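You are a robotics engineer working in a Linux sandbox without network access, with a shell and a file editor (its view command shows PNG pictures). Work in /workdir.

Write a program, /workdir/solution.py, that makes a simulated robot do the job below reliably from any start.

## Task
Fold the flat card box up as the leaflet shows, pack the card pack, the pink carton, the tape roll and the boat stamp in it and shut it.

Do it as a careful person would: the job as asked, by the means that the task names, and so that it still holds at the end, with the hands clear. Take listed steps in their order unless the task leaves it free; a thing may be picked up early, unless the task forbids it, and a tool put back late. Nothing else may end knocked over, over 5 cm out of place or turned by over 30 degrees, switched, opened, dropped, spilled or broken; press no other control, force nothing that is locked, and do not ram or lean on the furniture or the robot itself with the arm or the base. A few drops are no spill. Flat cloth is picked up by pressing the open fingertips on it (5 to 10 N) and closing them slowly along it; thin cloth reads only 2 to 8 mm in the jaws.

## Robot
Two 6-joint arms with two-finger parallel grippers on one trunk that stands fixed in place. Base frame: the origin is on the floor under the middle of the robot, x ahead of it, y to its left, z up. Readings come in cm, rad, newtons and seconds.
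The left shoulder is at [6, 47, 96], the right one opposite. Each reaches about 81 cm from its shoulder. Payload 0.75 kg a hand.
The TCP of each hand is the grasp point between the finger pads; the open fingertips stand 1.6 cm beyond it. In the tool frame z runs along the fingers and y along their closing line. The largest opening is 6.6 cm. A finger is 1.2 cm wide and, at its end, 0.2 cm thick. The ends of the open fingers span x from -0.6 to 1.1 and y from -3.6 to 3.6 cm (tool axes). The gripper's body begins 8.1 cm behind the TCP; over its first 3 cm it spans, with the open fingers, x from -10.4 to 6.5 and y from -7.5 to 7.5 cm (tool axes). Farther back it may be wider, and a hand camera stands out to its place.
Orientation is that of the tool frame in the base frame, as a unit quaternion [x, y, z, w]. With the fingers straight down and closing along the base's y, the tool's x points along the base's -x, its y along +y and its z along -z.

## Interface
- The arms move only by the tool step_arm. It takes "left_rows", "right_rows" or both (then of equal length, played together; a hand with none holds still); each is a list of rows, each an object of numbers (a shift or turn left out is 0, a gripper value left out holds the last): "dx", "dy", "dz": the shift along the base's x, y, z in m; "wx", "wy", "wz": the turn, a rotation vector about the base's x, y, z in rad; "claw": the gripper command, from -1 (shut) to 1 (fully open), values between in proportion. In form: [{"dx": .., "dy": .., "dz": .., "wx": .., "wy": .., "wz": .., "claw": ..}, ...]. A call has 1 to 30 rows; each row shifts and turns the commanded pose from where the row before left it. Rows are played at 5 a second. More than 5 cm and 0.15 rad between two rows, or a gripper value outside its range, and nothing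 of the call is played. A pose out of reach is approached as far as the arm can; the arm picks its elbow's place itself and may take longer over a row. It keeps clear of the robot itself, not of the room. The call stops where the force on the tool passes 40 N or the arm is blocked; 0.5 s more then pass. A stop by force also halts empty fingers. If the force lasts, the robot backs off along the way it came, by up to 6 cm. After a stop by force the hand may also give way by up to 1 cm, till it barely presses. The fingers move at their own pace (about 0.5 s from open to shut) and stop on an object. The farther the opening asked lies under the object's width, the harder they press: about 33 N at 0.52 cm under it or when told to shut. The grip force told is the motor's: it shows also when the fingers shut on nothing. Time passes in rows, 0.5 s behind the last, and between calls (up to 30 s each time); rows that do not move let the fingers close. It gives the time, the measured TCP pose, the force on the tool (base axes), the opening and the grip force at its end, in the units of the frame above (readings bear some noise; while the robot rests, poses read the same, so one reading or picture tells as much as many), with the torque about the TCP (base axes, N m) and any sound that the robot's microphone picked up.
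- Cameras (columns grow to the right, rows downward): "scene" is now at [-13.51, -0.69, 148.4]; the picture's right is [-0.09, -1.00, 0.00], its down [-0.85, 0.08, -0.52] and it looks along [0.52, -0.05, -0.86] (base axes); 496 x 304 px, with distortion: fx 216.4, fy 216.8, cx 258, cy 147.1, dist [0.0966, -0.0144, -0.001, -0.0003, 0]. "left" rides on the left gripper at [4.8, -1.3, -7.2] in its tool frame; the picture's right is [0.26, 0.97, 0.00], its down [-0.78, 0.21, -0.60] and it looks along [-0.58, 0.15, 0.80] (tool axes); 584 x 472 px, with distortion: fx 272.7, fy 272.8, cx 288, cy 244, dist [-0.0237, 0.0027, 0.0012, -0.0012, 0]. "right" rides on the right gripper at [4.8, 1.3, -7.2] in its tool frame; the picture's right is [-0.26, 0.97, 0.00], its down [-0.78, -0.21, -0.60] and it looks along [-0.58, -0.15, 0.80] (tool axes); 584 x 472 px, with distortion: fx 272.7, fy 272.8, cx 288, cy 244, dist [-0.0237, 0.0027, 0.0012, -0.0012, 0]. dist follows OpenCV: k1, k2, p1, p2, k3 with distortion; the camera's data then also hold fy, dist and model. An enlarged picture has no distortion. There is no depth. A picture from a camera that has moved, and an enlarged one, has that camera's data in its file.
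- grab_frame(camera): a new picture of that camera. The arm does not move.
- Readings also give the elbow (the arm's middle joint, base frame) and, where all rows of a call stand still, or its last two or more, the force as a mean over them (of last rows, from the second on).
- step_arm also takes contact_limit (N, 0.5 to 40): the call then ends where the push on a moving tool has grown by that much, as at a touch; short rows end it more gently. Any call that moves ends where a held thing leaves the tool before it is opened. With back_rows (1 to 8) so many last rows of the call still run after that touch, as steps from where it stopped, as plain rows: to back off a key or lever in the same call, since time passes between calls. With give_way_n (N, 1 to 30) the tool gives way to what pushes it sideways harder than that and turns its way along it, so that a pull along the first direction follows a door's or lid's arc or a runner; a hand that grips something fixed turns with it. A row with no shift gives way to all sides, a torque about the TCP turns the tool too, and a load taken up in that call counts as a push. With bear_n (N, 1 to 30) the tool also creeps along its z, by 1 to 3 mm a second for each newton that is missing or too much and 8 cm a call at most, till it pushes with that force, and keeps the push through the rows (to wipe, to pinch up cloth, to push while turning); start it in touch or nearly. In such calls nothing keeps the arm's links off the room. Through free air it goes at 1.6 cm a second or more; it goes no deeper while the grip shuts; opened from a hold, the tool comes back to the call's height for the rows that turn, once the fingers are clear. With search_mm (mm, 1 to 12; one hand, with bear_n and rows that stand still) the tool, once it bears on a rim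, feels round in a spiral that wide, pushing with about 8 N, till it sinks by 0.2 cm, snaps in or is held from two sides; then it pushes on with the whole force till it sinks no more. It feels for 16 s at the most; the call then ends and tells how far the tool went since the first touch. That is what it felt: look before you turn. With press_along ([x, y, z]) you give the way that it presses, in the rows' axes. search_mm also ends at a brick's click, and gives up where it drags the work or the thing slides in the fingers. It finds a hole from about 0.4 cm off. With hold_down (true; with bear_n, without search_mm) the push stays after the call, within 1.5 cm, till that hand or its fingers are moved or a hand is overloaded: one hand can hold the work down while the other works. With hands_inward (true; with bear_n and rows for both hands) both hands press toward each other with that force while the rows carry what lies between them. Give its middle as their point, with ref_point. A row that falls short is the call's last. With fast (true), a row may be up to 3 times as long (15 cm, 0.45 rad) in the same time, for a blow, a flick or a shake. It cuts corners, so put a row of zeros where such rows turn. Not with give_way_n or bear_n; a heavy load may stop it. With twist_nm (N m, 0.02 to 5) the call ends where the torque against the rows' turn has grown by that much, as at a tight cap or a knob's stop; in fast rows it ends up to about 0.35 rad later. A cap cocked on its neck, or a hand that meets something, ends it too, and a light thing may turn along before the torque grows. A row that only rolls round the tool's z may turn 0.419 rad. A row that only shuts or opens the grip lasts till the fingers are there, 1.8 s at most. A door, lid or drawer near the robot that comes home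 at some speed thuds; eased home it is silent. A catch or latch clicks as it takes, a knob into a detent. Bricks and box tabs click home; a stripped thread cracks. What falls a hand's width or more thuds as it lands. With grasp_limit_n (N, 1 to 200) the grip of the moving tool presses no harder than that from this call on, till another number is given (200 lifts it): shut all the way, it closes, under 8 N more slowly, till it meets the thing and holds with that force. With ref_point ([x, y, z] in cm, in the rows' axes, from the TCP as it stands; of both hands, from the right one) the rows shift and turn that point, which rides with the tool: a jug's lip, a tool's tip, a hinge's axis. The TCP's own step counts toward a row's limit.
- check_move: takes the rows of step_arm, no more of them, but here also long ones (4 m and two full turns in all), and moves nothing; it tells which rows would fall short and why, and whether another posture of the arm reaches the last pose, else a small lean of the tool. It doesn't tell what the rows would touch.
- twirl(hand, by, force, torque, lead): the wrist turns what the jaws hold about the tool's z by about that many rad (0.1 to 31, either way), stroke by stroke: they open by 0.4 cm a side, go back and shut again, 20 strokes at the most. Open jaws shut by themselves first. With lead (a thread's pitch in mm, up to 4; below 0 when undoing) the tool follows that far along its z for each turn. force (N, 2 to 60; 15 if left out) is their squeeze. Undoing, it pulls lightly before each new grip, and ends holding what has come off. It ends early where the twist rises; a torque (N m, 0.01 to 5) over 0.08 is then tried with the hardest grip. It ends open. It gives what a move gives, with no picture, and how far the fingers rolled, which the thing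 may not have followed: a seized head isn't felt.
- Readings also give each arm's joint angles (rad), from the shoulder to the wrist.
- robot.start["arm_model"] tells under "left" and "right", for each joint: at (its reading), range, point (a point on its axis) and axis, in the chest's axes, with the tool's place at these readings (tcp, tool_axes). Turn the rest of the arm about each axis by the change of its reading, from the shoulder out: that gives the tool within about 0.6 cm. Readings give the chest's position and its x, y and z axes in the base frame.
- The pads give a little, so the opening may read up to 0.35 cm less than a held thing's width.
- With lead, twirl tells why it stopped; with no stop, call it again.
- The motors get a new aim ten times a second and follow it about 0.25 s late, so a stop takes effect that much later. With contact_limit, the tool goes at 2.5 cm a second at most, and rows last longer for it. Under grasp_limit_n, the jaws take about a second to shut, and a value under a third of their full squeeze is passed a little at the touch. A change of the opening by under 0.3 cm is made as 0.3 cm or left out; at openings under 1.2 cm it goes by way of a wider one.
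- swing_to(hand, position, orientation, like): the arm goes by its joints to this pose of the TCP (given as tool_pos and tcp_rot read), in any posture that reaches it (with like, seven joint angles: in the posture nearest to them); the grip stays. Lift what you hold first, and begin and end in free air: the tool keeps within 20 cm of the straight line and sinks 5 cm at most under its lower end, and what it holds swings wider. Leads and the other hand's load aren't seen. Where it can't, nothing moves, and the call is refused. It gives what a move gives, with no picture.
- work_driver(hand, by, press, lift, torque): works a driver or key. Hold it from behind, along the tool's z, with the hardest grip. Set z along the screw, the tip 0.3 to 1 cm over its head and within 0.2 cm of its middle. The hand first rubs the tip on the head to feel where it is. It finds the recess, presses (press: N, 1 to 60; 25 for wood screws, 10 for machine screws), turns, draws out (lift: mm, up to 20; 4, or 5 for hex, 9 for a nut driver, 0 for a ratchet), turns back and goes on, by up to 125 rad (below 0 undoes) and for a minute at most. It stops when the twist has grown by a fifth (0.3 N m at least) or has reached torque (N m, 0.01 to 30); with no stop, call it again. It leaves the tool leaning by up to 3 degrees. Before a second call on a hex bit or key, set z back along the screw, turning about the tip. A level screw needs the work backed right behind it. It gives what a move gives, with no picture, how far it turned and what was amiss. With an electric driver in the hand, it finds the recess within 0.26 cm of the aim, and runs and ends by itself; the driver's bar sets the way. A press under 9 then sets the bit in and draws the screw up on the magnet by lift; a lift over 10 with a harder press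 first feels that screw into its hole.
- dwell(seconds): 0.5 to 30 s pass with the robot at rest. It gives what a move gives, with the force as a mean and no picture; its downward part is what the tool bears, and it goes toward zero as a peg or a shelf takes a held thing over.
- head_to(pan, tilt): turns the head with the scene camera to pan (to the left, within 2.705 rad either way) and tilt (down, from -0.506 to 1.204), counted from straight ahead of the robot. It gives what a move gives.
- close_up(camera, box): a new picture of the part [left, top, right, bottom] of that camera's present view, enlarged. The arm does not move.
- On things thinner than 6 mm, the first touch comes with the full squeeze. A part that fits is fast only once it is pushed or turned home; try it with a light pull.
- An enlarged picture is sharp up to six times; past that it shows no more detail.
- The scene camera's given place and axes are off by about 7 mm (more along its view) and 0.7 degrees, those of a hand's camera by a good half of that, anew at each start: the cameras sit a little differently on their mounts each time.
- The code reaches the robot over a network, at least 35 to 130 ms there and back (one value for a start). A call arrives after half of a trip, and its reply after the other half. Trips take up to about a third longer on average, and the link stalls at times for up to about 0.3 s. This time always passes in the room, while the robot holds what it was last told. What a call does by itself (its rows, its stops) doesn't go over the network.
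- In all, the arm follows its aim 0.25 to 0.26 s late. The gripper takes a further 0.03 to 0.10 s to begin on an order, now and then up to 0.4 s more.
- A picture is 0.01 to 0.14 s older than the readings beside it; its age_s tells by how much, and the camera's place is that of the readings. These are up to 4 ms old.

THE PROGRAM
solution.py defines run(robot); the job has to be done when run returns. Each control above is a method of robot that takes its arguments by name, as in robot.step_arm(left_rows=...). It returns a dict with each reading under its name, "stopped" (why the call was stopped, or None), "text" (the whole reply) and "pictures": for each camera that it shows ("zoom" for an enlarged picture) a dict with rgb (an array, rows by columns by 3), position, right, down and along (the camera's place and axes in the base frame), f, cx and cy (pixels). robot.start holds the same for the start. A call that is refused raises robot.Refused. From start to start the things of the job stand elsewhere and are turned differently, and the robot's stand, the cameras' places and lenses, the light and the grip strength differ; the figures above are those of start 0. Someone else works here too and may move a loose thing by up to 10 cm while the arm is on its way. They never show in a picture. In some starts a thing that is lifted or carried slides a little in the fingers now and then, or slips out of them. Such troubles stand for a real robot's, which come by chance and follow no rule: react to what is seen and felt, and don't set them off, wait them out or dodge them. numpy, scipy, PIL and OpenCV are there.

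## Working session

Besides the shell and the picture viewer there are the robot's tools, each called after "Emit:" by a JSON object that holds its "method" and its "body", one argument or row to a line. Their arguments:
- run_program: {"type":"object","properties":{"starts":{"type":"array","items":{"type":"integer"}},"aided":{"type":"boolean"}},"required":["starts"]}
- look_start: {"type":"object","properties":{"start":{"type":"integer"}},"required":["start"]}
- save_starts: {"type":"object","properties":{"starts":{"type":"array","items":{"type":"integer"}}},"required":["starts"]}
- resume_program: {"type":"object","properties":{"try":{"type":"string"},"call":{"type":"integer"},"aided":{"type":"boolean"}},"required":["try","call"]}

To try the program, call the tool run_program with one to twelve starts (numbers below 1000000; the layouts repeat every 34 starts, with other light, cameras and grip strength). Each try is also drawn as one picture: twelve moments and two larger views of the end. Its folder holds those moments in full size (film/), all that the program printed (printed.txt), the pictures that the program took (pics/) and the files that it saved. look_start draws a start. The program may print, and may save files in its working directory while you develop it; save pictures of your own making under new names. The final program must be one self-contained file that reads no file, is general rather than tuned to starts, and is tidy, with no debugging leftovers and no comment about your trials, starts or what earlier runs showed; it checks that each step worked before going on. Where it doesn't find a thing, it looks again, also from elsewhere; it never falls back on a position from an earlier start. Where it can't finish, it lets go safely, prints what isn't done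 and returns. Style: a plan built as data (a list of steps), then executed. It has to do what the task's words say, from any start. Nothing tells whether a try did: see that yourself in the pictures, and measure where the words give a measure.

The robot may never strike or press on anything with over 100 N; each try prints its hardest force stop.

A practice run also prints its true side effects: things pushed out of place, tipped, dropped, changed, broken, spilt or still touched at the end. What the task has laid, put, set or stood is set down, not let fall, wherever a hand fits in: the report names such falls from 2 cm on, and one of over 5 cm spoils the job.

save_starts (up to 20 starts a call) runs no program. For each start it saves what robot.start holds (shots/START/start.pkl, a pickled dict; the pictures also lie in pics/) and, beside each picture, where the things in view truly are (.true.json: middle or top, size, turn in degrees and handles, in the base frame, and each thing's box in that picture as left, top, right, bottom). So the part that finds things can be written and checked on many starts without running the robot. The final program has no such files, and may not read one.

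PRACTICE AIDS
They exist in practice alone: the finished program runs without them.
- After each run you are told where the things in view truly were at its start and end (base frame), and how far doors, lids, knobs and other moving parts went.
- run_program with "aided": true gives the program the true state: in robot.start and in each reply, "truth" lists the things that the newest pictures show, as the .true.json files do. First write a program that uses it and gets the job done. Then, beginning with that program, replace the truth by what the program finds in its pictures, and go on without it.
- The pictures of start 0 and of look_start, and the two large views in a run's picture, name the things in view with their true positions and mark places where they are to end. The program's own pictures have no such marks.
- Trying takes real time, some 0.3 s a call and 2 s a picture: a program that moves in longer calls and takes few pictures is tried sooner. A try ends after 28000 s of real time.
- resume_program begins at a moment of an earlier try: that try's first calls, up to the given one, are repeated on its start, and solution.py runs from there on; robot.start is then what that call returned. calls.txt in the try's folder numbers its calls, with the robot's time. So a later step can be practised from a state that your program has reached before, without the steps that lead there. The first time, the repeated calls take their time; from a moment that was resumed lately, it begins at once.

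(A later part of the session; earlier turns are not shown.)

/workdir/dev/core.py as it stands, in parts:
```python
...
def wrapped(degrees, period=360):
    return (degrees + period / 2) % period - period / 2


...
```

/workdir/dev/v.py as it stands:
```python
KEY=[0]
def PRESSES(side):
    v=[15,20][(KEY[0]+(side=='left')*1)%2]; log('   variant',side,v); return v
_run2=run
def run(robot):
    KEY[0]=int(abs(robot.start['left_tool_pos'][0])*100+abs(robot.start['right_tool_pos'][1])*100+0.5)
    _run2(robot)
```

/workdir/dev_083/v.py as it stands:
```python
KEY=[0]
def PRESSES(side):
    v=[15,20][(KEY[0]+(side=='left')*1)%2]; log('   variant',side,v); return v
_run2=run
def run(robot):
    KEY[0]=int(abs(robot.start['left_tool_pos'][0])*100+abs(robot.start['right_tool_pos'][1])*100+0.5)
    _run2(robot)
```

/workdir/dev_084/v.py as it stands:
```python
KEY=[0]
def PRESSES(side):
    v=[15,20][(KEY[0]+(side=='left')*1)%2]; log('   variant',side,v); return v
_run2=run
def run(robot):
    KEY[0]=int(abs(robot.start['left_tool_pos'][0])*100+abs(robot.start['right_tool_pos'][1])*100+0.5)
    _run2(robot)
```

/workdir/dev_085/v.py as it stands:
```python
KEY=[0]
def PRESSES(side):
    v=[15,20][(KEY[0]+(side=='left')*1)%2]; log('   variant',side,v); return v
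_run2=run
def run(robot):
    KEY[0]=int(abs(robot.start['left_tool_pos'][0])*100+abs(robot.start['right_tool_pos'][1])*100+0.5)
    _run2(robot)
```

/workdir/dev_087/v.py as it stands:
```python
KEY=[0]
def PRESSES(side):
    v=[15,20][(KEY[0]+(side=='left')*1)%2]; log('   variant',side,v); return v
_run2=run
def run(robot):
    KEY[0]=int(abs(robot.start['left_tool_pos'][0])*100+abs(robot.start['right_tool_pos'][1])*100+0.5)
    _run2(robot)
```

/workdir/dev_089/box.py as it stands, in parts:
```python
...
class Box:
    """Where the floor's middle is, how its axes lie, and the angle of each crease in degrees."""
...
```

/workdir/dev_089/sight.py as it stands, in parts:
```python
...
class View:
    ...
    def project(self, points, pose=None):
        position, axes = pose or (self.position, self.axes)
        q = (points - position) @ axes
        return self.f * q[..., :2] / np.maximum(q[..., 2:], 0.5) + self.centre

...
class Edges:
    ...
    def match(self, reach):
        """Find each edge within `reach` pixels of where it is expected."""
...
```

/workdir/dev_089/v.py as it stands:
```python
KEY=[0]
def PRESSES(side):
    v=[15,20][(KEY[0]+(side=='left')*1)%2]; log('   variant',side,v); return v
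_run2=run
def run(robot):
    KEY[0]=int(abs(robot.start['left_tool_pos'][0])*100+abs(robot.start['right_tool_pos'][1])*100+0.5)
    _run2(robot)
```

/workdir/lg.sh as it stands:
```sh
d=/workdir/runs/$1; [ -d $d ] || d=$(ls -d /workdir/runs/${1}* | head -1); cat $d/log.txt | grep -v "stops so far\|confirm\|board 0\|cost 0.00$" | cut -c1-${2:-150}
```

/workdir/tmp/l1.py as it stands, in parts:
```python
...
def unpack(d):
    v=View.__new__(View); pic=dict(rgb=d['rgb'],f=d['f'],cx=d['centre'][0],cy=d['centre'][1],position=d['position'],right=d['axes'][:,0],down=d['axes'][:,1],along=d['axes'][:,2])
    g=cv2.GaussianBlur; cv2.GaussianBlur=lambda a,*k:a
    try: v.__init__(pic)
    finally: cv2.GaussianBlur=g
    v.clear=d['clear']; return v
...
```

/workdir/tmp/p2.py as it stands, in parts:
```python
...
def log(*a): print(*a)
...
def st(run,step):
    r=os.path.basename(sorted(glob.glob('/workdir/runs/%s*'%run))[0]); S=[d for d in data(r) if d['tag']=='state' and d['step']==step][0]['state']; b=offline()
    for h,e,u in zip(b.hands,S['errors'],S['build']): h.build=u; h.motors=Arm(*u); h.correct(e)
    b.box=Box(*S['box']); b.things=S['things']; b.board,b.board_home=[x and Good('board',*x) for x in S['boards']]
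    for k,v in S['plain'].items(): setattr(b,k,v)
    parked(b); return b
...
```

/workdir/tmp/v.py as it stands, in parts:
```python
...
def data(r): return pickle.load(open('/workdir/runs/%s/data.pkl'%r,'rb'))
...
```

View /workdir/tmp/q2.png

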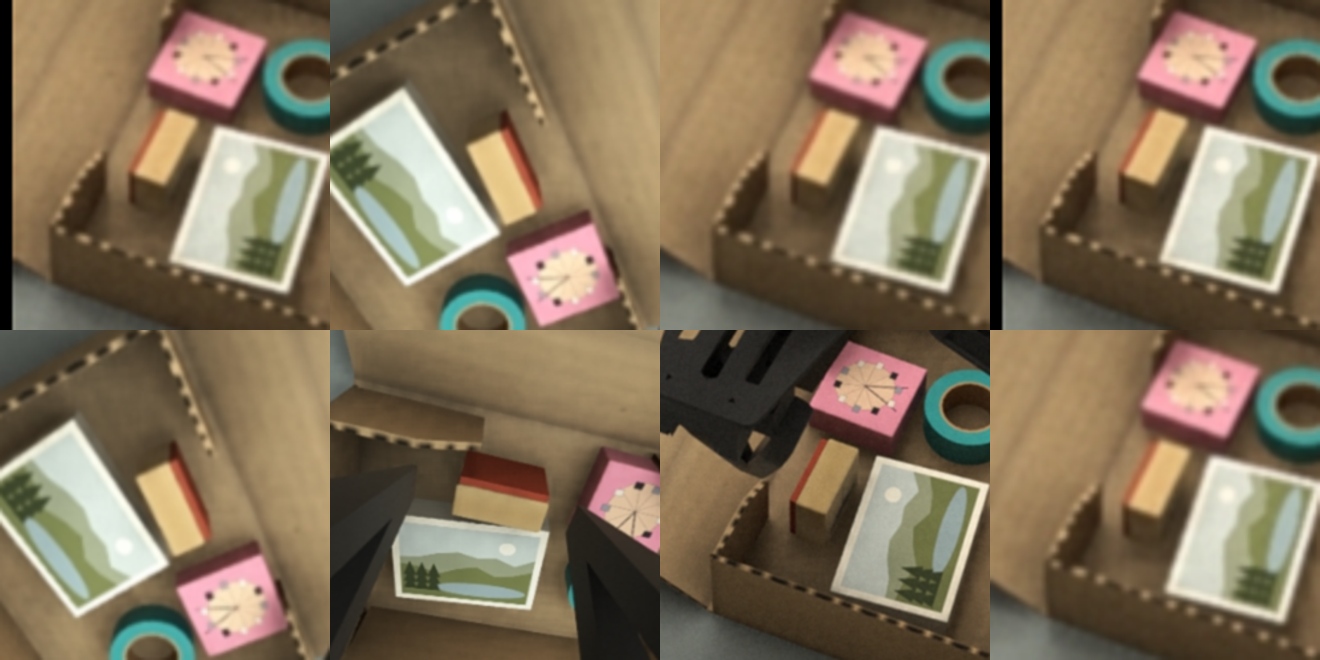

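```bash
cd /workdir; ./lg.sh 090_start171 170 | sed -n '/STEP pack the card pack/,$p' | head -60; cat > tmp/q2.py <<'E'
exec(open('/workdir/tmp/p2.py').read())
from PIL import Image, ImageDraw
f='090_start171'; D=data(f); b=st(f,21)
import re
n=int(re.search(r'DROP (\d+)',open('/workdir/runs/'+f+'/log.txt').read()).group(1))
G=[d for d in D if d['tag']=='look' and d['n']>n][:4]
ims=[]
for d in G:
  for k in (0,2):
    v=unpack(d['views'][k]); T=d['truth']['card pack']; px=v.project(np.array([T['centre']]))[0]
    s=v.f/np.linalg.norm(v.position-T['centre'])*12
    im=Image.fromarray(np.uint8(v.rgb)).crop((int(px[0]-s),int(px[1]-s),int(px[0]+s),int(px[1]+s))).resize((330,330))
    ims.append(im)
  X=Box(*d['box']); print(d['n'],(np.array(T['centre'])-X.middle)@X.axes,T['tilt'],wrapped(T['yaw']-X.yaw,180))
W=Image.new('RGB',(1320,660))
for i,im in enumerate(ims): W.paste(im,(330*(i//2),330*(i%2)))
W.save('/workdir/tmp/q2.png')
E
python3 tmp/q2.py
```

```text
STEP pack the card pack 893
   good 895 card pack 0.98 [ 48.7 -12.2  74.9] 321 err [0.6 0.4 0. ] 1
   options [(0.05, 'right', (90, 0, 1, 0))] -2.120721267885628
   good 899 card pack 0.96 [ 48.9 -12.3  74.9] 321 err [0.8 0.3 0. ] 1
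   good 899 card pack 0.82 [ 48.7 -11.9  74.9] 330 err [0.6 0.7 0. ] 10
  DROP 904 card pack -1.3 [ 5.29 -5.13  5.26] 4
  TROUBLE dev drop
  look 914 0.65 [34.6  2.4] -15 err [0.5 0.1] 0 
STEP pack the card pack 914
  look 927 0.69 [34.5  2. ] -15 err [0.5 0.2] 1 
   good 930 card pack 0.81 [ 58.7 -38.   74. ] 312 err [ 21.8 -35.5  -2.7] 0
   options [(0.22, 'right', (90, -10, -1, 0))] -3.7280447593668242
   good 933 card pack 0.59 [ 59.4 -38.6  74. ] 312 err [ 22.5 -36.1  -2.7] 0
   good 933 card pack 0.79 [ 57.9 -37.4  74. ] 312 err [ 21.  -34.9  -2.7] 0
  TROUBLE the card pack isn't in the jaws
  look 945 0.68 [34.5  2. ] -15 err [0.5 0.2] 1 
STEP pack the card pack 945
   good 947 card pack 0.81 [ 58.9 -38.2  74. ] 312 err [ 22.  -35.7  -2.7] 0
   options [(0.22, 'right', (90, -10, -1, 0))] -3.5971646089428404
   good 950 card pack 0.58 [ 59.5 -38.6  74. ] 312 err [ 22.6 -36.1  -2.7] 0
   good 950 card pack 0.79 [ 57.7 -37.1  74. ] 312 err [ 20.8 -34.6  -2.7] 0
  TROUBLE the card pack isn't in the jaws
  look 962 0.68 [34.5  2. ] -15 err [0.5 0.2] 1 
STEP pack the card pack 962
   good 964 card pack 0.81 [ 58.7 -38.   74. ] 312 err [ 21.8 -35.5  -2.7] 0
   options [(0.22, 'right', (90, -10, -1, 0))] -3.806885353036236
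   good 967 card pack 0.59 [ 59.4 -38.5  74. ] 312 err [ 22.5 -36.   -2.7] 0
   good 967 card pack 0.79 [ 57.9 -37.4  74. ] 312 err [ 21.  -34.9  -2.7] 0
  TROUBLE the card pack isn't in the jaws
  look 982 0.69 [34.5  2. ] -15 err [0.5 0.2] 1 
STEP pack the card pack 982
   good 984 card pack 0.81 [ 58.7 -38.1  74. ] 312 err [ 21.8 -35.6  -2.7] 0
   options [(0.22, 'right', (90, -10, -1, 0))] -3.7415475772472746
   good 987 card pack 0.58 [ 59.5 -38.6  74. ] 312 err [ 22.6 -36.1  -2.7] 0
   good 987 card pack 0.79 [ 57.9 -37.3  74. ] 312 err [ 21.  -34.8  -2.7] 0
  TROUBLE the card pack isn't in the jaws
  look 1002 0.68 [34.5  2. ] -15 err [0.5 0.2] 1 
STEP pack the card pack 1002
   good 1004 card pack 0.81 [ 58.8 -38.1  74. ] 312 err [ 21.9 -35.6  -2.7] 0
   options [(0.22, 'right', (90, -10, -1, 0))] -3.662683789048039
   good 1007 card pack 0.58 [ 59.4 -38.6  74. ] 312 err [ 22.5 -36.1  -2.7] 0
   good 1007 card pack 0.79 [ 57.9 -37.3  74. ] 318 err [ 21.  -34.8  -2.7] 6
  TROUBLE the card pack isn't in the jaws
  look 1021 0.69 [34.5  2. ] -15 err [0.5 0.2] 1 
  TROUBLE every try to pack the card pack has failed
STEP put the board back 1021
   good 1024 card pack 0.81 [ 58.8 -38.2  74. ] 312 err [ 21.9 -35.7  -2.7] 0
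   good 1026 pink carton 0.95 [ 55.2 -18.4  74.9] 309 err [0.6 0.5 0. ] 0
   good 1028 tape roll 0.83 [ 41.8 -18.7  74.9] 0 err [0.7 0.3 0. ] 44
   good 1030 boat stamp 0.95 [ 47.9 -24.6  74.9] 327 err [0.7 0.4 0. ] 1
   drag [10.75  8.75  0.  ] -2.0 [0.1 0.  0. ] ((0, 0, 6, 3, 0), None)
  look 1046 0.68 [34.5  2. ] -15 err [0.5 0.2] 1 
end 2383 cpu 149 {'step_arm': (762, 1917), 'head_to': (1, 1), 'grab_frame': (193, 212), 'close_up': (90, 65)}
914 [ 5.29 -5.14  5.26] 4 -11.443998257978365
927 [ 3.47 -3.7   3.36] 39 -32.826593332663975
945 [ 3.47 -3.7   3.36] 39 -32.80802957993747
962 [ 3.48 -3.69  3.36] 39 -32.808596107409144
```

View /workdir/tmp/q2.png

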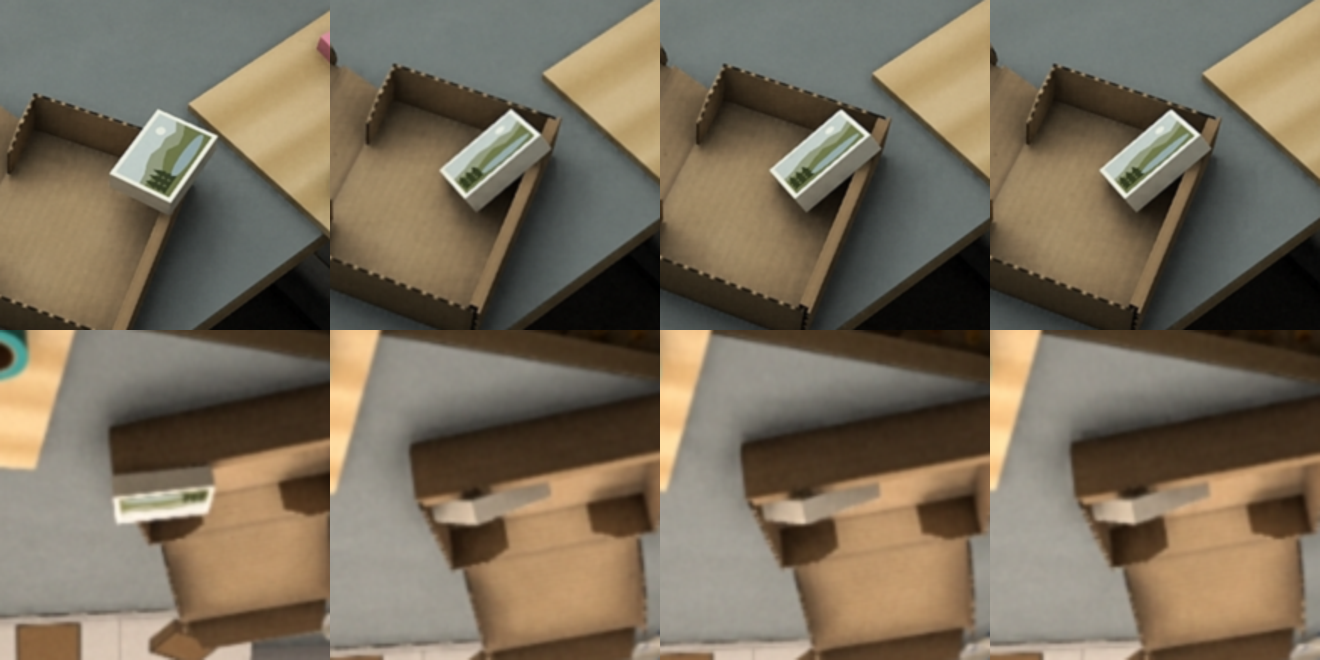

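```bash
cd /workdir; cat > tmp/gs.py <<'E'
import glob,re,numpy as np,collections
S=collections.defaultdict(list)
for f in sorted(glob.glob('/workdir/runs/0[789]*_start*/log.txt')):
    if int(f.split('/')[3][:3])<80: continue
    L=[re.match(r'   good (\d+) (\w+ \w+) (\S+) \[(.*?)\] \S+ err \[(.*?)\]',l) for l in open(f)]
    L=[m for m in L if m]
    c=collections.Counter(m.group(1) for m in L)
    for m in L:
        if c[m.group(1)]>1: continue
        e=np.linalg.norm([float(x) for x in m.group(5).split()]); z=float(m.group(4).split()[2])
        S[m.group(2),'true' if e<1.3 else 'false', 'board' if z>74.6 else 'box' if z>74.1 else 'table'].append((float(m.group(3)),f.split('/')[3]))
for k in sorted(S):
    v=sorted(S[k]); a=np.array([x for x,_ in v]); print(k,len(a),np.percentile(a,[0,2,10,50,90,100]).round(2),v[0][1] if k[1]=='true' else v[-1][1])
E
python3 tmp/gs.py; grep -n "wall" runs/090_start171/log.txt | head -2; grep -n "bot.wall" dev/*.py | cut -c1-200
```

```text
('boat stamp', 'false', 'board') 4 [0.65 0.66 0.68 0.77 0.79 0.8 ] 083_start23
('boat stamp', 'false', 'box') 78 [0.64 0.65 0.66 0.72 0.92 0.95] 090_start172
('boat stamp', 'false', 'table') 68 [0.64 0.66 0.66 0.7  0.75 0.8 ] 089_start160
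('boat stamp', 'true', 'board') 138 [0.91 0.94 0.95 0.96 0.97 0.98] 089_start165
('boat stamp', 'true', 'box') 100 [0.75 0.75 0.76 0.92 0.95 0.99] 090_start172
('boat stamp', 'true', 'table') 7 [0.78 0.78 0.78 0.78 0.97 0.99] 090_start176
('card pack', 'false', 'table') 30 [0.75 0.75 0.76 0.76 0.81 0.81] 090_start171
('card pack', 'true', 'board') 157 [0.96 0.97 0.97 0.97 0.98 0.98] 089_start165
('card pack', 'true', 'box') 94 [0.84 0.84 0.97 0.97 0.98 0.98] 089_start169
('card pack', 'true', 'table') 3 [0.97 0.97 0.97 0.97 0.98 0.98] 090_start179
('pink carton', 'false', 'table') 28 [0.61 0.61 0.61 0.61 0.61 0.62] 085_start78
('pink carton', 'true', 'board') 151 [0.87 0.91 0.92 0.93 0.94 0.95] 089_start165
('pink carton', 'true', 'box') 165 [0.64 0.66 0.71 0.77 0.84 0.99] 089_start168
('pink carton', 'true', 'table') 5 [0.76 0.76 0.76 0.76 0.91 1.  ] 089_start165
('tape roll', 'false', 'table') 1 [0.82 0.82 0.82 0.82 0.82 0.82] 089_start161
('tape roll', 'true', 'board') 139 [0.79 0.8  0.81 0.84 0.87 0.9 ] 083_start22
('tape roll', 'true', 'box') 87 [0.8  0.8  0.82 0.84 0.86 0.88] 084_start53
('tape roll', 'true', 'table') 7 [0.81 0.81 0.82 0.83 0.84 0.85] 089_start161
2:   wall 74.75 0.16530685
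6:   wall 76.5 0.15483513
dev/looks.py:39:        bot.wall = table_end(view, bot.inward, bot.edge)
dev/plan.py:63:            ((bot.wall - balls[:, :3] @ cross(bot.inward, UP) - r).min() - 0.3, 2.0),
dev/steps.py:481:    to_wall = max(0, bot.wall - 1.5 - (board.dots() @ along).max())
```

```bash
cd /workdir; cat > tmp/bi.py <<'E'
exec(open('/workdir/tmp/v.py').read())
import glob,re
def one(f):
    r=os.path.basename(f)
    if not os.path.exists(f+'/data.pkl'): return None
    S=[d for d in data(r) if d['tag']=='state']
    if not S: return None
    P=S[0]['state']['plain']; out=[]
    L=open(f+'/log.txt').read()
    for m in re.finditer(r'   board \S+ \[(.*?)\] (\S+)|   (drag) \[(.*?)\]|STEP (draw the board with the goods nearer|put the board)',L):
        if m.group(1):
            p=np.array([float(x) for x in m.group(1).split()]); s='%.0f'%(p@P['inward']-P['edge'])
            if not out or out[-1]!=s: out.append(s)
        elif m.group(3): out.append('d')
        else: out.append('|')
    return r+' '+' '.join(out)
from multiprocessing import Pool
with Pool(3) as p:
    for l in p.imap(one,sorted(sum([glob.glob('/workdir/runs/%s_*'%a) for a in sys.argv[1:]],[]))):
        if l: print(l,flush=True)
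E
python3 tmp/bi.py 083 084 085 089 090; nproc
```

```text
083_start10 16 d 14 | 14 d 6 d 3
083_start19 19 | 19 d 9
083_start20 18 | 18 d 7 | 7 d 18
083_start21 20 | 19 d 8 | 8 d 20
083_start22 20 | 20 d 7 | 7 d 19
083_start23 20 | 20 d 12 | 12 d 7 8 d 6
083_start24 18 | 18 d 7 | 7 d 18
083_start25 20 | 20 d 9 | 9 d 19
083_start26 20 | 19 d 8 | 8 d 20
083_start27 18 | 18 d 7 | 7 d 18
083_start28 19 | 19 d 8 | 8 d 19
083_start30 16 d 13 | 13 d 7 d 2
084_start10 16 d 13
084_start29 19 | 19 d 8 | 8 d 19
084_start30 16 d 14 | 14 d 7 d 6 | 6 d 15 | 15 d 15
084_start31 18 | 18 d 7 8 7 8 7 8 | 7 d 18
084_start32 18 | 18 d 7 | 7 d 18
084_start33 18 | 18 d 7 | 7 d 18
084_start35 19 | 19 d 7 | 7 d 18
084_start38 20 | 19 d 7 | 7 d 19
084_start41 18 | 16 d 8 | 8 d 18
084_start44 16 d 14 | 14 d 6 d 3 | 3 d 16
084_start53 19 | 19 d 8 9 8 | 8 d 19
084_start57 20 | 20 d 7 8 | 8 d 20
085_start68 19 | 19 d 7 8 | 8 d 19
085_start70 20 | 20 d 8 | 8 d 20
085_start71 19 | 19 d 8 | 8 d 19 | 19 | 19 | 19 | 19 | 19
085_start73 19 | 19 d 7 | 7 d 19
085_start74 19 | 19 d 7 | 7 d 19
085_start76 20 | 19 d 8 | 8 d 19
085_start77 19 | 19 d 7 | 7 d 19
085_start78 16 d 15 | 15 d 6 d 4 | 4 d 15
085_start80 18 | 18 d 8 | 8 d 18
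085_start81 19 | 19 d 8 | 8 d 19
085_start83 18 | 18 d 7 | 7 d 18
085_start98 16 d 14 | 13 d 5 d 5 | 5 d 16
089_start159 20 | 20 d 7 | 7 d 20
089_start160 18 | 18 19 18 d 8 | 8 d 18
089_start161 20 | 20 d 8 9 | 8 d 20
089_start162 20 | 20 d 9 | 9 d 19
089_start163 18 | 18 d 8 9 | 9 d 17
089_start164 20 | 19 d 7 | 7 d 19
089_start165 20 | 27 d 10 | 10 d 20 | 20 d 19 | 19 d 19 | 19 d 19 | 19 d 19 | 19 d 19
089_start166 16 d 14 | 13 d 6 d 3 | 3 d 16
089_start167 18 | 18 d 8 | 8 d 17
089_start168 19 | 19 d 7 | 7 d 18
089_start169 19 | 19 d 8 | 8 d 19
089_start170 19 | 19 d 8 | 8 d 18
090_start171 20 d 19 | 19 d 6 | 6 d 19
090_start172 21 20 21 20 d 18 | 18 d 6 | 6 d 20
090_start173 20 19 20 19 d 18 | 18 d 7 | 7 d 19
090_start174 20 d 18 | 18 d 6 | 6 d 21
090_start175 19 d 19 | 19 d 6 | 6 d 19
090_start176 19 d 17 | 17 d 6 | 6 d 20
090_start177 18 d 18 | 18 d 7 | 7 | 7 | 7 | 7 | 7 | 7
090_start178 20 d 19 | 19 d 6 | 6 d 19
090_start179 19 d 19 d 19 | 19 d 7 | 7 d 19 | 19 d 10 d 19
090_start180 17 d 7 d 5 | 5 d 16 | 16 d 9 d 16 | 16 d 8 d 16
090_start181 20 d 19 | 19 d 8 | 8 d 20 | 20 d 10 d 20
090_start200 16 17 16 d 14 | 14 d 6 d 3
2
```

```bash
cd /workdir; for r in 089 090; do for d in runs/${r}_start*; do echo "$(basename $d): $(awk '/^STEP/{s=$0} /STOP/{sub(/^STEP /,"",s); sub(/ [0-9]+$/,"",s); m=$0; sub(/.*hand\): /,"",m); print "[" s " " $2 ": " substr(m,1,48) "]"}' $d/log.txt | grep -v "held thing\|out of reach" | sed 's/the force on the tool passed its limit at//' | tr '\n' ' ')"; done; done; for d in runs/087_start*; do echo $(basename $d) $(cat $d/printed.txt | tr '\n' ' '); done
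```

```text
089_start159: [stand up the left side 214:  40 N (] 
089_start160: [stand up the left side 217:  40 N (] 
089_start161: [pack the tape roll 1063:  51 N (] 
089_start162: [stand up the left side 243:  40 N (] 
089_start163: [stand up the left side 283:  40 N (] 
089_start164: 
089_start165: 
089_start166: 
089_start167: 
089_start168: [stand up the left side 225:  40 N (] 
089_start169: [stand up the left side 235:  40 N (] 
089_start170: 
090_start171: [stand up the left side 244:  40 N (] 
090_start172: [stand up the left side 235:  40 N (] [pack the boat stamp 1000:  40 N (] [set the goods clear of the lid 1227:  59 N (] [set the goods clear of the lid 1291:  59 N (] 
090_start173: [stand up the left side 243:  40 N (] 
090_start174: 
090_start175: [stand up the left side 240:  40 N (] 
090_start176: [stand up the left side 242:  40 N (] 
090_start177: [stand up the left side 239:  40 N (] 
090_start178: [stand up the left side 229:  40 N (] 
090_start179: 
090_start180: [stand up the left side 257:  40 N (] 
090_start181: [stand up the left side 245:  40 N (] 
090_start200: [stand up the left side 288:  40 N (] [pack the boat stamp 1132:  45 N (] [pack the boat stamp 1206:  46 N (] 
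087_start137 The box is folded, packed and shut.
087_start140 The box is folded, packed and shut.
087_start143 Letting go: the right hand was stopped. The box is folded, packed and shut.
087_start147 The box is folded, packed and shut.
087_start150 Letting go: the right hand was stopped. The box is folded, packed and shut.
087_start152 The box is folded, packed and shut.
087_start153 Letting go: the left hand was stopped. The box is folded, packed and shut.
087_start154 The box is folded, packed and shut.
087_start155 The box is folded, packed and shut.
087_start156 The box is folded, packed and shut.
087_start157 The box is folded, packed and shut.
087_start158 The box is folded, packed and shut.
```

```bash
cd /workdir; cat dev/core.py
```

```text
from collections import namedtuple
from contextlib import suppress

import cv2
import numpy as np
from scipy.spatial.distance import cdist
from scipy.spatial.transform import Rotation

UP = np.array([0.0, 0.0, 1.0])
TABLE = 74.0                # height of the table top
DECK_X, DECK_Z = 17.5, 82.5  # front edge and top of the robot's own deck
TIP = 1.6                   # the fingertips stand this far beyond the TCP
OPEN = 6.6
SAG = np.radians([0, 1.1, -0.6, 0, 0, 0])    # by so much the joints come to rest short of their command
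STILL = [{"dx": 0.0}]
NOWHERE = np.array([[0.0, 0.0, 500.0]])


class Trouble(Exception):
    """A step could not be done as planned."""


def unit(v):
    v = np.asarray(v, float)
    return v / np.linalg.norm(v)


def turn(vector):
    return cv2.Rodrigues(np.asarray(vector, float))[0]


def rotvec(R):
    return Rotation.from_matrix(R).as_rotvec()


def about(axis, degrees):
    return turn(unit(axis) * np.radians(degrees))


def heading(degrees):
    return np.array([np.cos(np.radians(degrees)), np.sin(np.radians(degrees)), 0])


def wrapped(degrees, period=360):
    return (degrees + period / 2) % period - period / 2


def cross(a, b):
    return np.array([a[1] * b[2] - a[2] * b[1], a[2] * b[0] - a[0] * b[2], a[0] * b[1] - a[1] * b[0]])


def frame(z, y):
    """Tool axes with the fingers along z and the closing line as near to y as may be."""
    z = unit(z)
    y = unit(np.asarray(y, float) - z * np.dot(y, z))
    return np.stack([cross(y, z), y, z], 1)


class Arm:
    """Closed-form kinematics, elbow up and wrist bent one way only.

    Joints: heading, upper arm's elevation, elbow bend, forearm roll, wrist bend, tool roll.
    `errors` holds the joints' offsets, then the shift and the tilt of the arm's foot.
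    """
    LOW = np.array([-3.0, 0.165, 0.12, -3.0, 0.2, -3.0])
    HIGH = np.array([3.0, 2.9, 2.85, 3.0, 2.15, 3.0])
    STIFFNESS = np.array([250, 250, 280, 150, 200, 150])    # N m per rad

    def __init__(self, shoulder, lengths, errors=np.zeros(11)):
        self.upper, self.fore, self.hand = lengths
        self.offsets, self.shoulder, self.foot = errors[:6], shoulder + errors[6:9], turn(np.r_[errors[9:11], 0])

    @staticmethod
    def axes(heading, elevation):
        c, s, ce, se = np.cos(heading), np.sin(heading), np.cos(elevation), np.sin(elevation)
        return np.array([[ce * c, ce * s, se], [-s, c, 0], [-se * c, -se * s, ce]])

    def joints(self, p, R):
        _, y, z = R.T @ self.foot
        a, b, w = self.upper, self.fore, (p - self.shoulder) @ self.foot - z * self.hand
        d, heading, slope = np.linalg.norm(w), np.arctan2(w[1], w[0]), np.arctan2(w[2], np.hypot(w[0], w[1]))
        up, down = np.arccos(np.clip([(a * a + d * d - b * b) / (2 * a * d), (b * b + d * d - a * a) / (2 * b * d)], -1, 1))
        f, s, n = self.axes(heading, slope - down)
        roll, bend = np.arctan2(z @ s, -z @ n), np.arccos(min(1.0, z @ f))
        pin = s * np.cos(roll) + n * np.sin(roll)
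        return np.array([heading, slope + up, up + down, roll, bend, np.arctan2(cross(pin, y) @ z, pin @ y)]) - self.offsets

    def links(self, q):
        """Elbow, wrist, TCP and tool axes."""
        q = q + self.offsets
        elbow = self.shoulder + self.upper * self.foot @ self.axes(q[0], q[1])[0]
        f, s, n = self.axes(q[0], q[1] - q[2]) @ self.foot.T
        z = np.cos(q[4]) * f + np.sin(q[4]) * (s * np.sin(q[3]) - n * np.cos(q[3]))
        pin = s * np.cos(q[3]) + n * np.sin(q[3])
        y = pin * np.cos(q[5]) + cross(z, pin) * np.sin(q[5])
        wrist = elbow + self.fore * f
        return elbow, wrist, wrist + self.hand * z, np.array([cross(y, z), y, z]).T

    def pose(self, q):
        return self.links(q)[2:]

    def give(self, q, force):
        """How far (cm) the command has to lie beyond the fingertips for them to push with this force (N)."""
        def tips(q):
            p, R = self.pose(q)
            return p + TIP * R[:, 2]
        J = np.array([(tips(q + d) - tips(q)) / 0.1 for d in np.eye(6) * 1e-3]).T
        return 100 * J @ (J.T @ force / self.STIFFNESS)

    def reined(self, pose):
        """The pose, drawn level toward the shoulder if it would stretch the arm too far."""
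        p, R, width = pose
        w = p - R[:, 2] * self.hand - self.shoulder
        beyond = np.hypot(*w[:2]) - np.sqrt(max(0, (self.upper + self.fore - 1.0) ** 2 - w[2] ** 2))
        return p - max(0, beyond) * unit(w * (1, 1, 0)), R, width

    def slack(self, q):
        return min((q - self.LOW).min(), (self.HIGH - q).min())

    def balls(self, q, width):
        """Spheres (x, y, z, radius) round the gripper and forearm; the first two are the fingertips."""
        elbow, wrist, p, R = self.links(q)
        half = width / 2
        tool = np.array([(0, s * (half + y), z, r) for y, z, r in
                         ((0.3, 0.8, 0.6), (0.7, -1.2, 1.0), (1.2, -3.6, 1.6), (1.1, -6.3, 1.8)) for s in (-1, 1)]
                        + [(-0.3, y, -9.4, 2.3) for y in (-5.6, -2.8, 0, 2.8, 5.6)]
                        + [(-5, 0, -11, 2.2), (-8.3, 0, -10.6, 2.9), (5, 0, -8.3, 1.9), (6, 0, -11, 2.3),
                           (0, 0, -13, 3), (0, 0, -17, 3)])
        tool[:, :3] = p + tool[:, :3] @ R.T
        return np.vstack([tool] + [np.r_[wrist + (elbow - wrist) * t, 3.5] for t in np.linspace(0, 1, 6)])


def between(way, step, swing):
    """Poses along straight legs through the waypoints (position, axes, opening)."""
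    for (p, R, w), (goal, G, w1) in zip(way, way[1:]):
        shift, spin = goal - p, rotvec(G @ R.T)
        n = int(max(1, np.ceil(np.linalg.norm(shift) / step), np.ceil(np.linalg.norm(spin) / swing)))
        for t in np.arange(1, n + 1) / n:
            yield p + shift * t, turn(spin * t) @ R, w + (w1 - w) * t


class Hand:
    """One arm with its gripper.

    `motors` is the arm as it is read and commanded, `arm` as it truly stands.
    Commands lead the wanted pose by the joints' friction and sag, and by `push` against a resistance.
    """

    def __init__(self, bot, side, model):
        self.bot, self.side = bot, side
        points = np.vstack([model["point"][1::2], model["tcp"]]) + bot.last["chest position"]
        self.build = points[0], np.linalg.norm(np.diff(points, axis=0), axis=1)
        self.motors = self.arm = Arm(*self.build)
        self.errors = np.zeros(17)
        self.band = np.radians([0.15, 0.7, 0.35, 0.2, 0.25, 0.2])
        self.doubt = np.array([np.diag(np.radians([0.3, band]) ** 2) for band in (0.1, 0.25, 0.15, 0.1, 0.1, 0.1)])
        self.restart()
        self.learnt_at = self.q

    def correct(self, errors):
        """Take these errors of the arm (11) and of its camera's mount (6) into account from now on."""
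        self.errors, self.arm = errors, Arm(*self.build, errors)
        self.aim = (*self.pose, self.aim[2])

    def restart(self):
        """Go on from the measured pose after a call that has moved the command by itself."""
        self.aim, self.play, self.push, self.lost = (*self.pose, self.opening), np.zeros(6), np.zeros(6), True
        self.command = self.motors.pose(self.q + SAG)

    def resume(self):
        """Take the measured pose for the commanded one, so that the next move makes up for what is missing."""
        self.aim, self.lost = (*self.pose, self.aim[2]), True
        self.command = self.motors.pose(self.q + SAG + self.band * self.play + self.push)

    @property
    def reading(self):
        last = self.bot.last
        return np.array(last[self.side + "_tool_pos"], float), Rotation.from_quat(last[self.side + "_tcp_rot"]).as_matrix()

    @property
    def q(self):
        return self.motors.joints(*self.reading)

    @property
    def pose(self):
        return self.arm.pose(self.q)

    @property
    def balls(self):
        return self.arm.balls(self.q, self.opening)

    @property
    def opening(self):
        return self.bot.last[self.side + "_gripper_width"]

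    def rows(self, poses):
        """The rows that lead through these poses; the hand takes it that they will be played."""
        q, (c, C), play, rows = self.arm.joints(*self.aim[:2]), self.command, self.play, []
        for p, R, width in poses:
            goal = self.arm.joints(p, R)
            if self.arm.slack(goal) < min(0, self.arm.slack(q)) - 0.05 or np.abs(goal - q).max() > 1.0:
                raise Trouble(f"the {self.side} arm can't get to {np.round(p)}")
            play, q = np.clip(play + (goal - q) / 0.002, -1, 1), goal
            a, A = self.motors.pose(q + self.band * play + SAG + self.push)
            d = np.r_[(a - c) / 100, rotvec(A @ C.T)]
            n = int(np.ceil(max(np.linalg.norm(d[:3]) / 0.049, np.linalg.norm(d[3:]) / 0.147, 1e-6)))
            row = dict(zip(("dx", "dy", "dz", "wx", "wy", "wz"), map(float, d / n)))
            rows += [dict(row, claw=float(np.clip(2 * width / OPEN - 1, -1, 1)))] * n
            c, C = a, A
        self.command, self.aim, self.play = (c, C), (p, R, width), play
        return rows

    def play_rows(self, poses, free):
        if free:
            self.push = np.zeros(6)
        rows = self.rows(poses)
        for i in range(0, len(rows), 30):
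            stopped = self.bot.step({self: rows[i:i + 30]})
            if stopped:
                return stopped
        if free:
            self.learn()
        return None

    def learn(self):
        """Update each joint's friction band from where a move through free air has ended, and go on from there."""
        q = self.q
        missed = self.motors.joints(*self.command) - q - SAG - self.band * self.play
        self.doubt[:, 0, 0] += np.radians(0.05 + 1.0 * np.abs(q - self.learnt_at).max()) ** 2
        h = np.c_[np.ones(6), self.play]
        gain = np.einsum("jab,jb->ja", self.doubt, h)
        gain /= (gain * h).sum(1, keepdims=True) + np.radians(0.12) ** 2
        if not self.lost and np.abs(missed).max() < 0.04:
            self.band = np.clip(self.band + gain[:, 1] * missed, 0, np.radians(1.3))
        self.doubt -= np.einsum("ja,jb,jbc->jac", gain, h, self.doubt)
        self.resume()
        self.lost, self.learnt_at = False, q

    def move(self, way, step=3.0, swing=0.11, free=False):
        """Straight legs through the waypoints; returns why it was stopped, if it was."""
        return self.play_rows(between([self.aim] + list(way), step, swing), free)


class Bot:
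    """The robot, and what it has found out about the room."""

    def __init__(self, robot):
        self.robot, self.last, self.clicks = robot, robot.start, 0
        self.hands = self.left, self.right = [Hand(self, side, robot.start["arm_model"][side]) for side in ("left", "right")]
        self.wide, self.scene_shift, self.scene_turn = None, np.zeros(3), np.eye(3)
        self.inward, self.edge, self.wall, self.things = UP, 0.0, np.inf, NOWHERE
        self.box = self.board = self.board_home = None
        self.done, self.fallen, self.slip = set(), set(), None

    def other(self, hand):
        return self.left if hand is self.right else self.right

    def call(self, name, **arguments):
        reply = getattr(self.robot, name)(**arguments)
        if "left_tool_pos" in reply:
            self.last = reply
        self.clicks += reply.get("text", "").count("click")
        return reply

    def step(self, rows, **options):
        """Play each hand's rows together; returns why they were cut short, if they were."""
        count = max(map(len, rows.values()))
        reply = self.call("step_arm", **{hand.side + "_rows": part + STILL * (count - len(part)) for hand, part in rows.items()}, **options)
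        stopped = reply["stopped"] or next((key for key in reply if "out of reach" in key), None)
        if stopped or options:
            for hand in rows:
                hand.restart()
        return stopped
```

```bash
cd /workdir; cat tmp/m2.py; grep -n -A22 "^def press_stroke" dev/fold.py; for s in 171 173 175; do n=$(grep STOP runs/090_start$s/log.txt | head -1 | awk '{print $2}'); grep -B3 -A3 "STOP $n" runs/090_start$s/log.txt | cut -c1-150; python3 tmp/m2.py 090_start$s $((n-12)) $((n+4)); done
```

```text
exec(open('/workdir/tmp/v.py').read())
# compact: only rows where the named angles change by >=thr
r=sys.argv[1]; a,b=int(sys.argv[2]),int(sys.argv[3]); thr=float(sys.argv[4]) if len(sys.argv)>4 else 3
names=(sys.argv[5] if len(sys.argv)>5 else "front wall,wall top,inner wall,right front ear,left front ear,right side,left side").split(',')
last=None; ls=None
for d in data(r):
    if d['tag']=='move' and a<=d['n']<=b:
        T=d["truth"]; X=Box(*d["box"]); G=lambda p:(p-X.middle)@X.axes; V=lambda p:p@X.axes
        A=np.array([T[n]["now"] if n in T else -999 for n in names]); B=T['flat card box']; B0=globals().get('B0') or B; sh=V(np.array(B['centre'])-B0['centre'])
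        if last is None or np.abs(A-last).max()>=thr or d['stop'] or ls!=list(d['hands']):
            last=A; ls=list(d['hands'])
            s=' '.join('%s %s w%.1f F%s'%(k[0],','.join('%.1f'%x for x in G(h['pose'][0]+TIP*h['pose'][1][:,2])-sh),h['w'],','.join('%d'%x for x in V(h['force']))) for k,h in d['hands'].items())
            print(d['n'],s,'| %.1f %d %d |'%(sh[1],wrapped(B['yaw']-B0['yaw']),B['tilt']),' '.join('%.0f'%x for x in A),(d['stop'] or '')[32:50])
62:def press_stroke(box, name, length):
63-    """One finger pad pushes a raised panel over, and its tip lays it flat."""
64-    c, out, normal = box.hinge(name)
65-    axis, start = cross(out, normal), box.angles[name] - 8
66-
67-    def make(along, first, last, skew, flip):
68-        def pose(angle):
69-            lean = np.interp(angle, [45, 110], [first, last])
70-            L, F = about(axis, -lean), about(axis, angle)
71-            way = L @ -normal if angle < 90 - lean else F @ -out
72-            edge = c + axis * along + F @ (out * length - normal * CARD / 2)
73-            point = edge + way * min(np.interp(angle, [40, 70], [1.3, 0.9]), (edge[2] - TABLE - 0.45) / max(0.1, -way[2]))
74-            return at(point, L @ about(out, skew) @ frame(-normal, out * flip), 4.0, flip)
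75-        poses = [pose(angle) for angle in np.linspace(start, 136, int((136 - start) / 12) + 2)]
76-        return [shifted(poses[0], out * 1.2)] + poses
77-    return make
78-
79-
80-def ear_stroke(box, name):
81-    """One fingertip drags an ear round, low down so that the side wall stays up; then the jaws pinch the two together."""
82-    crease, out = PANELS[name][1:3]
83-    inward, out, up = box.axes @ (-np.sign(crease[0]), 0, 0), box.axes @ out, box.axes[:, 2]
84-    foot, radius = box.point("floor", np.sign(crease[0]) * HALF_U, crease[1]), 4.1 if "front" in name else 3.4
STEP stand up the left side 217
   cost 0.39 [0.29 0.1  0.  ] ((3, 15, 25, 15, 1), (3, -4, 15, 225, 45))
   confirm 0.77
   STOP 244 stopped in row 17 (left hand): the force on the tool passed its limit at 40 N (the reading
  look 252 0.80 [34.8  7.6] -55 err [0.5 0.2] 1 rs:92 ls:88 lfe:-39 lbe:-41
STEP fold in the right front ear 252
   cost 0.06 [0.01 0.05 0.  ] ((0, 0, 1), (-5, 10, 0, 0, 135))
232 l -11.1,3.0,0.9 w4.0 F-5,-1,2 | 0.0 0 0 | 0 -0 -0 -40 0 90 21 
234 l -10.2,3.0,1.6 w4.0 F0,1,-6 | 0.0 0 0 | 0 -0 -0 -40 0 90 31 
235 l -9.8,3.0,2.1 w4.0 F-1,1,-8 | 0.0 0 0 | 0 -0 -0 -40 0 90 40 
236 l -8.9,3.0,3.1 w4.0 F-1,1,-8 | 0.0 0 0 | 0 -0 -0 -40 0 90 56 
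237 l -8.1,3.0,3.6 w4.0 F0,2,-8 | 0.0 0 0 | 0 -0 -0 -40 0 90 68 
238 l -7.7,3.0,3.9 w4.1 F0,1,-8 | 0.0 0 0 | 0 -0 -0 -40 0 90 75 
239 l -7.0,3.1,4.2 w4.1 F-6,0,0 | -0.1 0 0 | 0 -0 -0 -40 0 90 88 
240 l -6.4,3.1,4.2 w4.1 F-8,0,2 | -0.1 0 0 | 0 -0 -0 -40 0 90 97 
241 l -5.8,3.0,4.2 w4.0 F-9,0,2 | 0.0 0 0 | 0 -0 -0 -40 0 90 110 
242 l -5.0,3.0,3.8 w4.0 F-8,-1,4 | 0.0 0 0 | 0 -0 -0 -40 0 90 124 
243 l -4.5,3.0,3.5 w4.0 F-7,0,5 | 0.0 0 0 | 0 -0 -0 -40 -0 90 133 
244 l -3.8,3.0,2.3 w4.0 F-3,0,7 | 0.0 0 0 | 0 -0 -0 -40 -78 90 160 he force on the to
245 l -6.2,3.0,13.1 w4.0 F0,0,-6 | 0.1 -1 0 | 0 -0 -0 -40 -39 90 87 
246 r 2.8,-3.7,9.9 w0.0 F-3,9,-3 | 0.1 -1 0 | 0 -0 -0 -40 -39 90 87 
247 l -26.3,12.3,20.6 w6.6 F4,4,-1 | 0.1 -1 0 | 0 -0 -0 -40 -39 90 87 
248 r 29.6,-28.9,22.6 w6.6 F0,6,2 | 0.1 -1 0 | 0 -0 -0 -40 -39 90 87 
STEP stand up the left side 218
   cost 0.36 [0.26 0.1  0.  ] ((3, 15, 25, 15, 1), (3, -4, 15, 225, 0))
   confirm 0.74
   STOP 243 stopped in row 17 (left hand): the force on the tool passed its limit at 40 N (the reading
  look 252 0.78 [35.1  7.7] -55 err [0.5 0.1] -0 rs:89 ls:89 lfe:-37 lbe:-40
STEP fold in the right front ear 252
   cost 0.06 [0.01 0.05 0.  ] ((0, 0, 1), (-5, 10, 0, 0, 135))
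231 l -10.9,3.1,0.8 w4.0 F-5,-1,1 | 0.0 0 0 | 0 -0 -0 -40 0 88 21 
233 l -10.2,3.1,1.4 w4.0 F-3,0,-5 | 0.0 0 0 | 0 -0 -0 -40 0 88 28 
234 l -9.7,3.1,2.2 w4.0 F-2,0,-8 | 0.0 0 0 | 0 -0 -0 -40 0 88 41 
235 l -9.1,3.0,3.1 w4.0 F-2,1,-7 | 0.0 0 0 | 0 -0 -0 -40 0 88 54 
236 l -8.2,3.0,3.7 w4.0 F-1,1,-7 | 0.0 0 0 | 0 -0 -0 -40 0 88 66 
237 l -7.5,3.0,4.1 w4.0 F-1,1,-7 | 0.0 0 0 | 0 -0 -0 -40 0 88 78 
238 l -6.9,3.0,4.4 w4.0 F-9,-1,2 | 0.0 0 0 | 0 -0 -0 -40 0 88 89 
239 l -6.0,2.9,4.3 w4.0 F-7,0,2 | 0.1 0 0 | 0 -0 -0 -40 0 88 105 
240 l -5.6,2.9,4.3 w4.0 F-8,0,5 | 0.1 0 0 | 0 -0 -0 -40 0 88 110 
241 l -4.7,2.8,3.9 w4.0 F-7,-1,5 | 0.1 0 0 | 0 -0 -0 -40 0 88 126 
242 l -4.5,2.9,3.5 w4.0 F-6,-1,6 | 0.1 0 0 | 0 -0 -0 -40 -0 88 133 
243 l -4.0,2.9,2.2 w3.9 F-3,0,6 | 0.1 0 0 | 0 -0 -0 -40 -75 88 159 he force on the to
244 l -6.1,3.2,12.9 w4.0 F0,0,-6 | 0.0 0 0 | 0 -0 -0 -40 -39 88 87 
245 r 2.6,-3.8,9.0 w0.0 F-1,3,-3 | 0.0 0 0 | 0 -0 -0 -40 -39 88 87 
246 l -26.8,11.7,20.7 w6.6 F3,4,0 | 0.0 0 0 | 0 -0 -0 -40 -39 88 87 
247 r 22.5,-29.9,23.2 w6.6 F-1,6,0 | 0.0 0 0 | 0 -0 -0 -40 -39 88 87 
STEP stand up the left side 215
   cost 0.37 [0.27 0.1  0.  ] ((3, 15, 25, 15, 1), (3, -4, 15, 225, 45))
   confirm 0.76
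   STOP 240 stopped in row 17 (left hand): the force on the tool passed its limit at 40 N (the reading
  look 248 0.75 [35.6  7.4] -56 err [0.2 0.2] 0 rs:89 ls:89 lfe:-39 lbe:-40
STEP fold in the right front ear 248
   cost 0.07 [0.02 0.05 0.  ] ((0, 0, 1), (-5, 10, 0, 0, 135))
228 l -11.0,3.0,0.9 w4.0 F-5,-1,3 | 0.0 0 0 | 0 -0 -1 -40 0 88 19 
230 l -10.4,3.0,1.3 w4.0 F-1,0,-6 | 0.0 0 0 | 0 -0 -1 -40 0 88 27 
231 l -9.8,3.1,2.1 w4.0 F-2,0,-8 | 0.0 0 0 | 0 -0 -1 -40 0 88 40 
232 l -8.9,3.0,3.1 w4.1 F-1,1,-5 | 0.1 0 0 | 0 -0 -1 -40 0 88 56 
233 l -8.3,3.0,3.7 w4.0 F0,1,-7 | 0.1 0 0 | 0 -0 -1 -40 0 88 66 
234 l -7.6,3.0,4.0 w4.1 F2,3,-8 | 0.1 0 0 | 0 -0 -1 -40 0 88 79 
235 l -7.0,2.9,4.3 w4.1 F-8,0,1 | 0.1 0 0 | 0 -0 -1 -40 0 88 88 
236 l -6.2,3.0,4.3 w4.0 F-8,0,3 | 0.1 0 0 | 0 -0 -1 -40 0 88 102 
237 l -5.6,2.9,4.2 w4.0 F-8,-1,4 | 0.1 0 0 | 0 -0 -1 -40 0 88 112 
238 l -4.9,2.9,3.9 w4.0 F-6,1,5 | 0.1 0 0 | 0 -0 -1 -40 0 88 123 
239 l -4.5,2.9,3.5 w4.0 F-6,0,5 | 0.1 0 0 | 0 -0 -1 -40 -1 88 133 
240 l -3.8,2.9,2.2 w4.0 F-3,0,8 | 0.1 0 0 | 0 -0 -1 -40 -78 88 160 he force on the to
241 l -6.1,3.3,12.7 w4.0 F0,0,-5 | 0.2 -1 0 | 1 -0 -0 -40 -39 88 88 
242 r 2.5,-3.6,9.4 w0.0 F-4,9,-3 | 0.2 -1 0 | 1 -0 -0 -40 -39 88 88 
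243 l -27.3,11.3,20.7 w6.6 F4,4,0 | 0.2 -1 0 | 1 -0 -0 -40 -39 88 88 
244 r 26.1,-30.4,22.8 w6.6 F0,1,1 | 0.2 -1 0 | 1 -0 -0 -40 -39 88 88 
```

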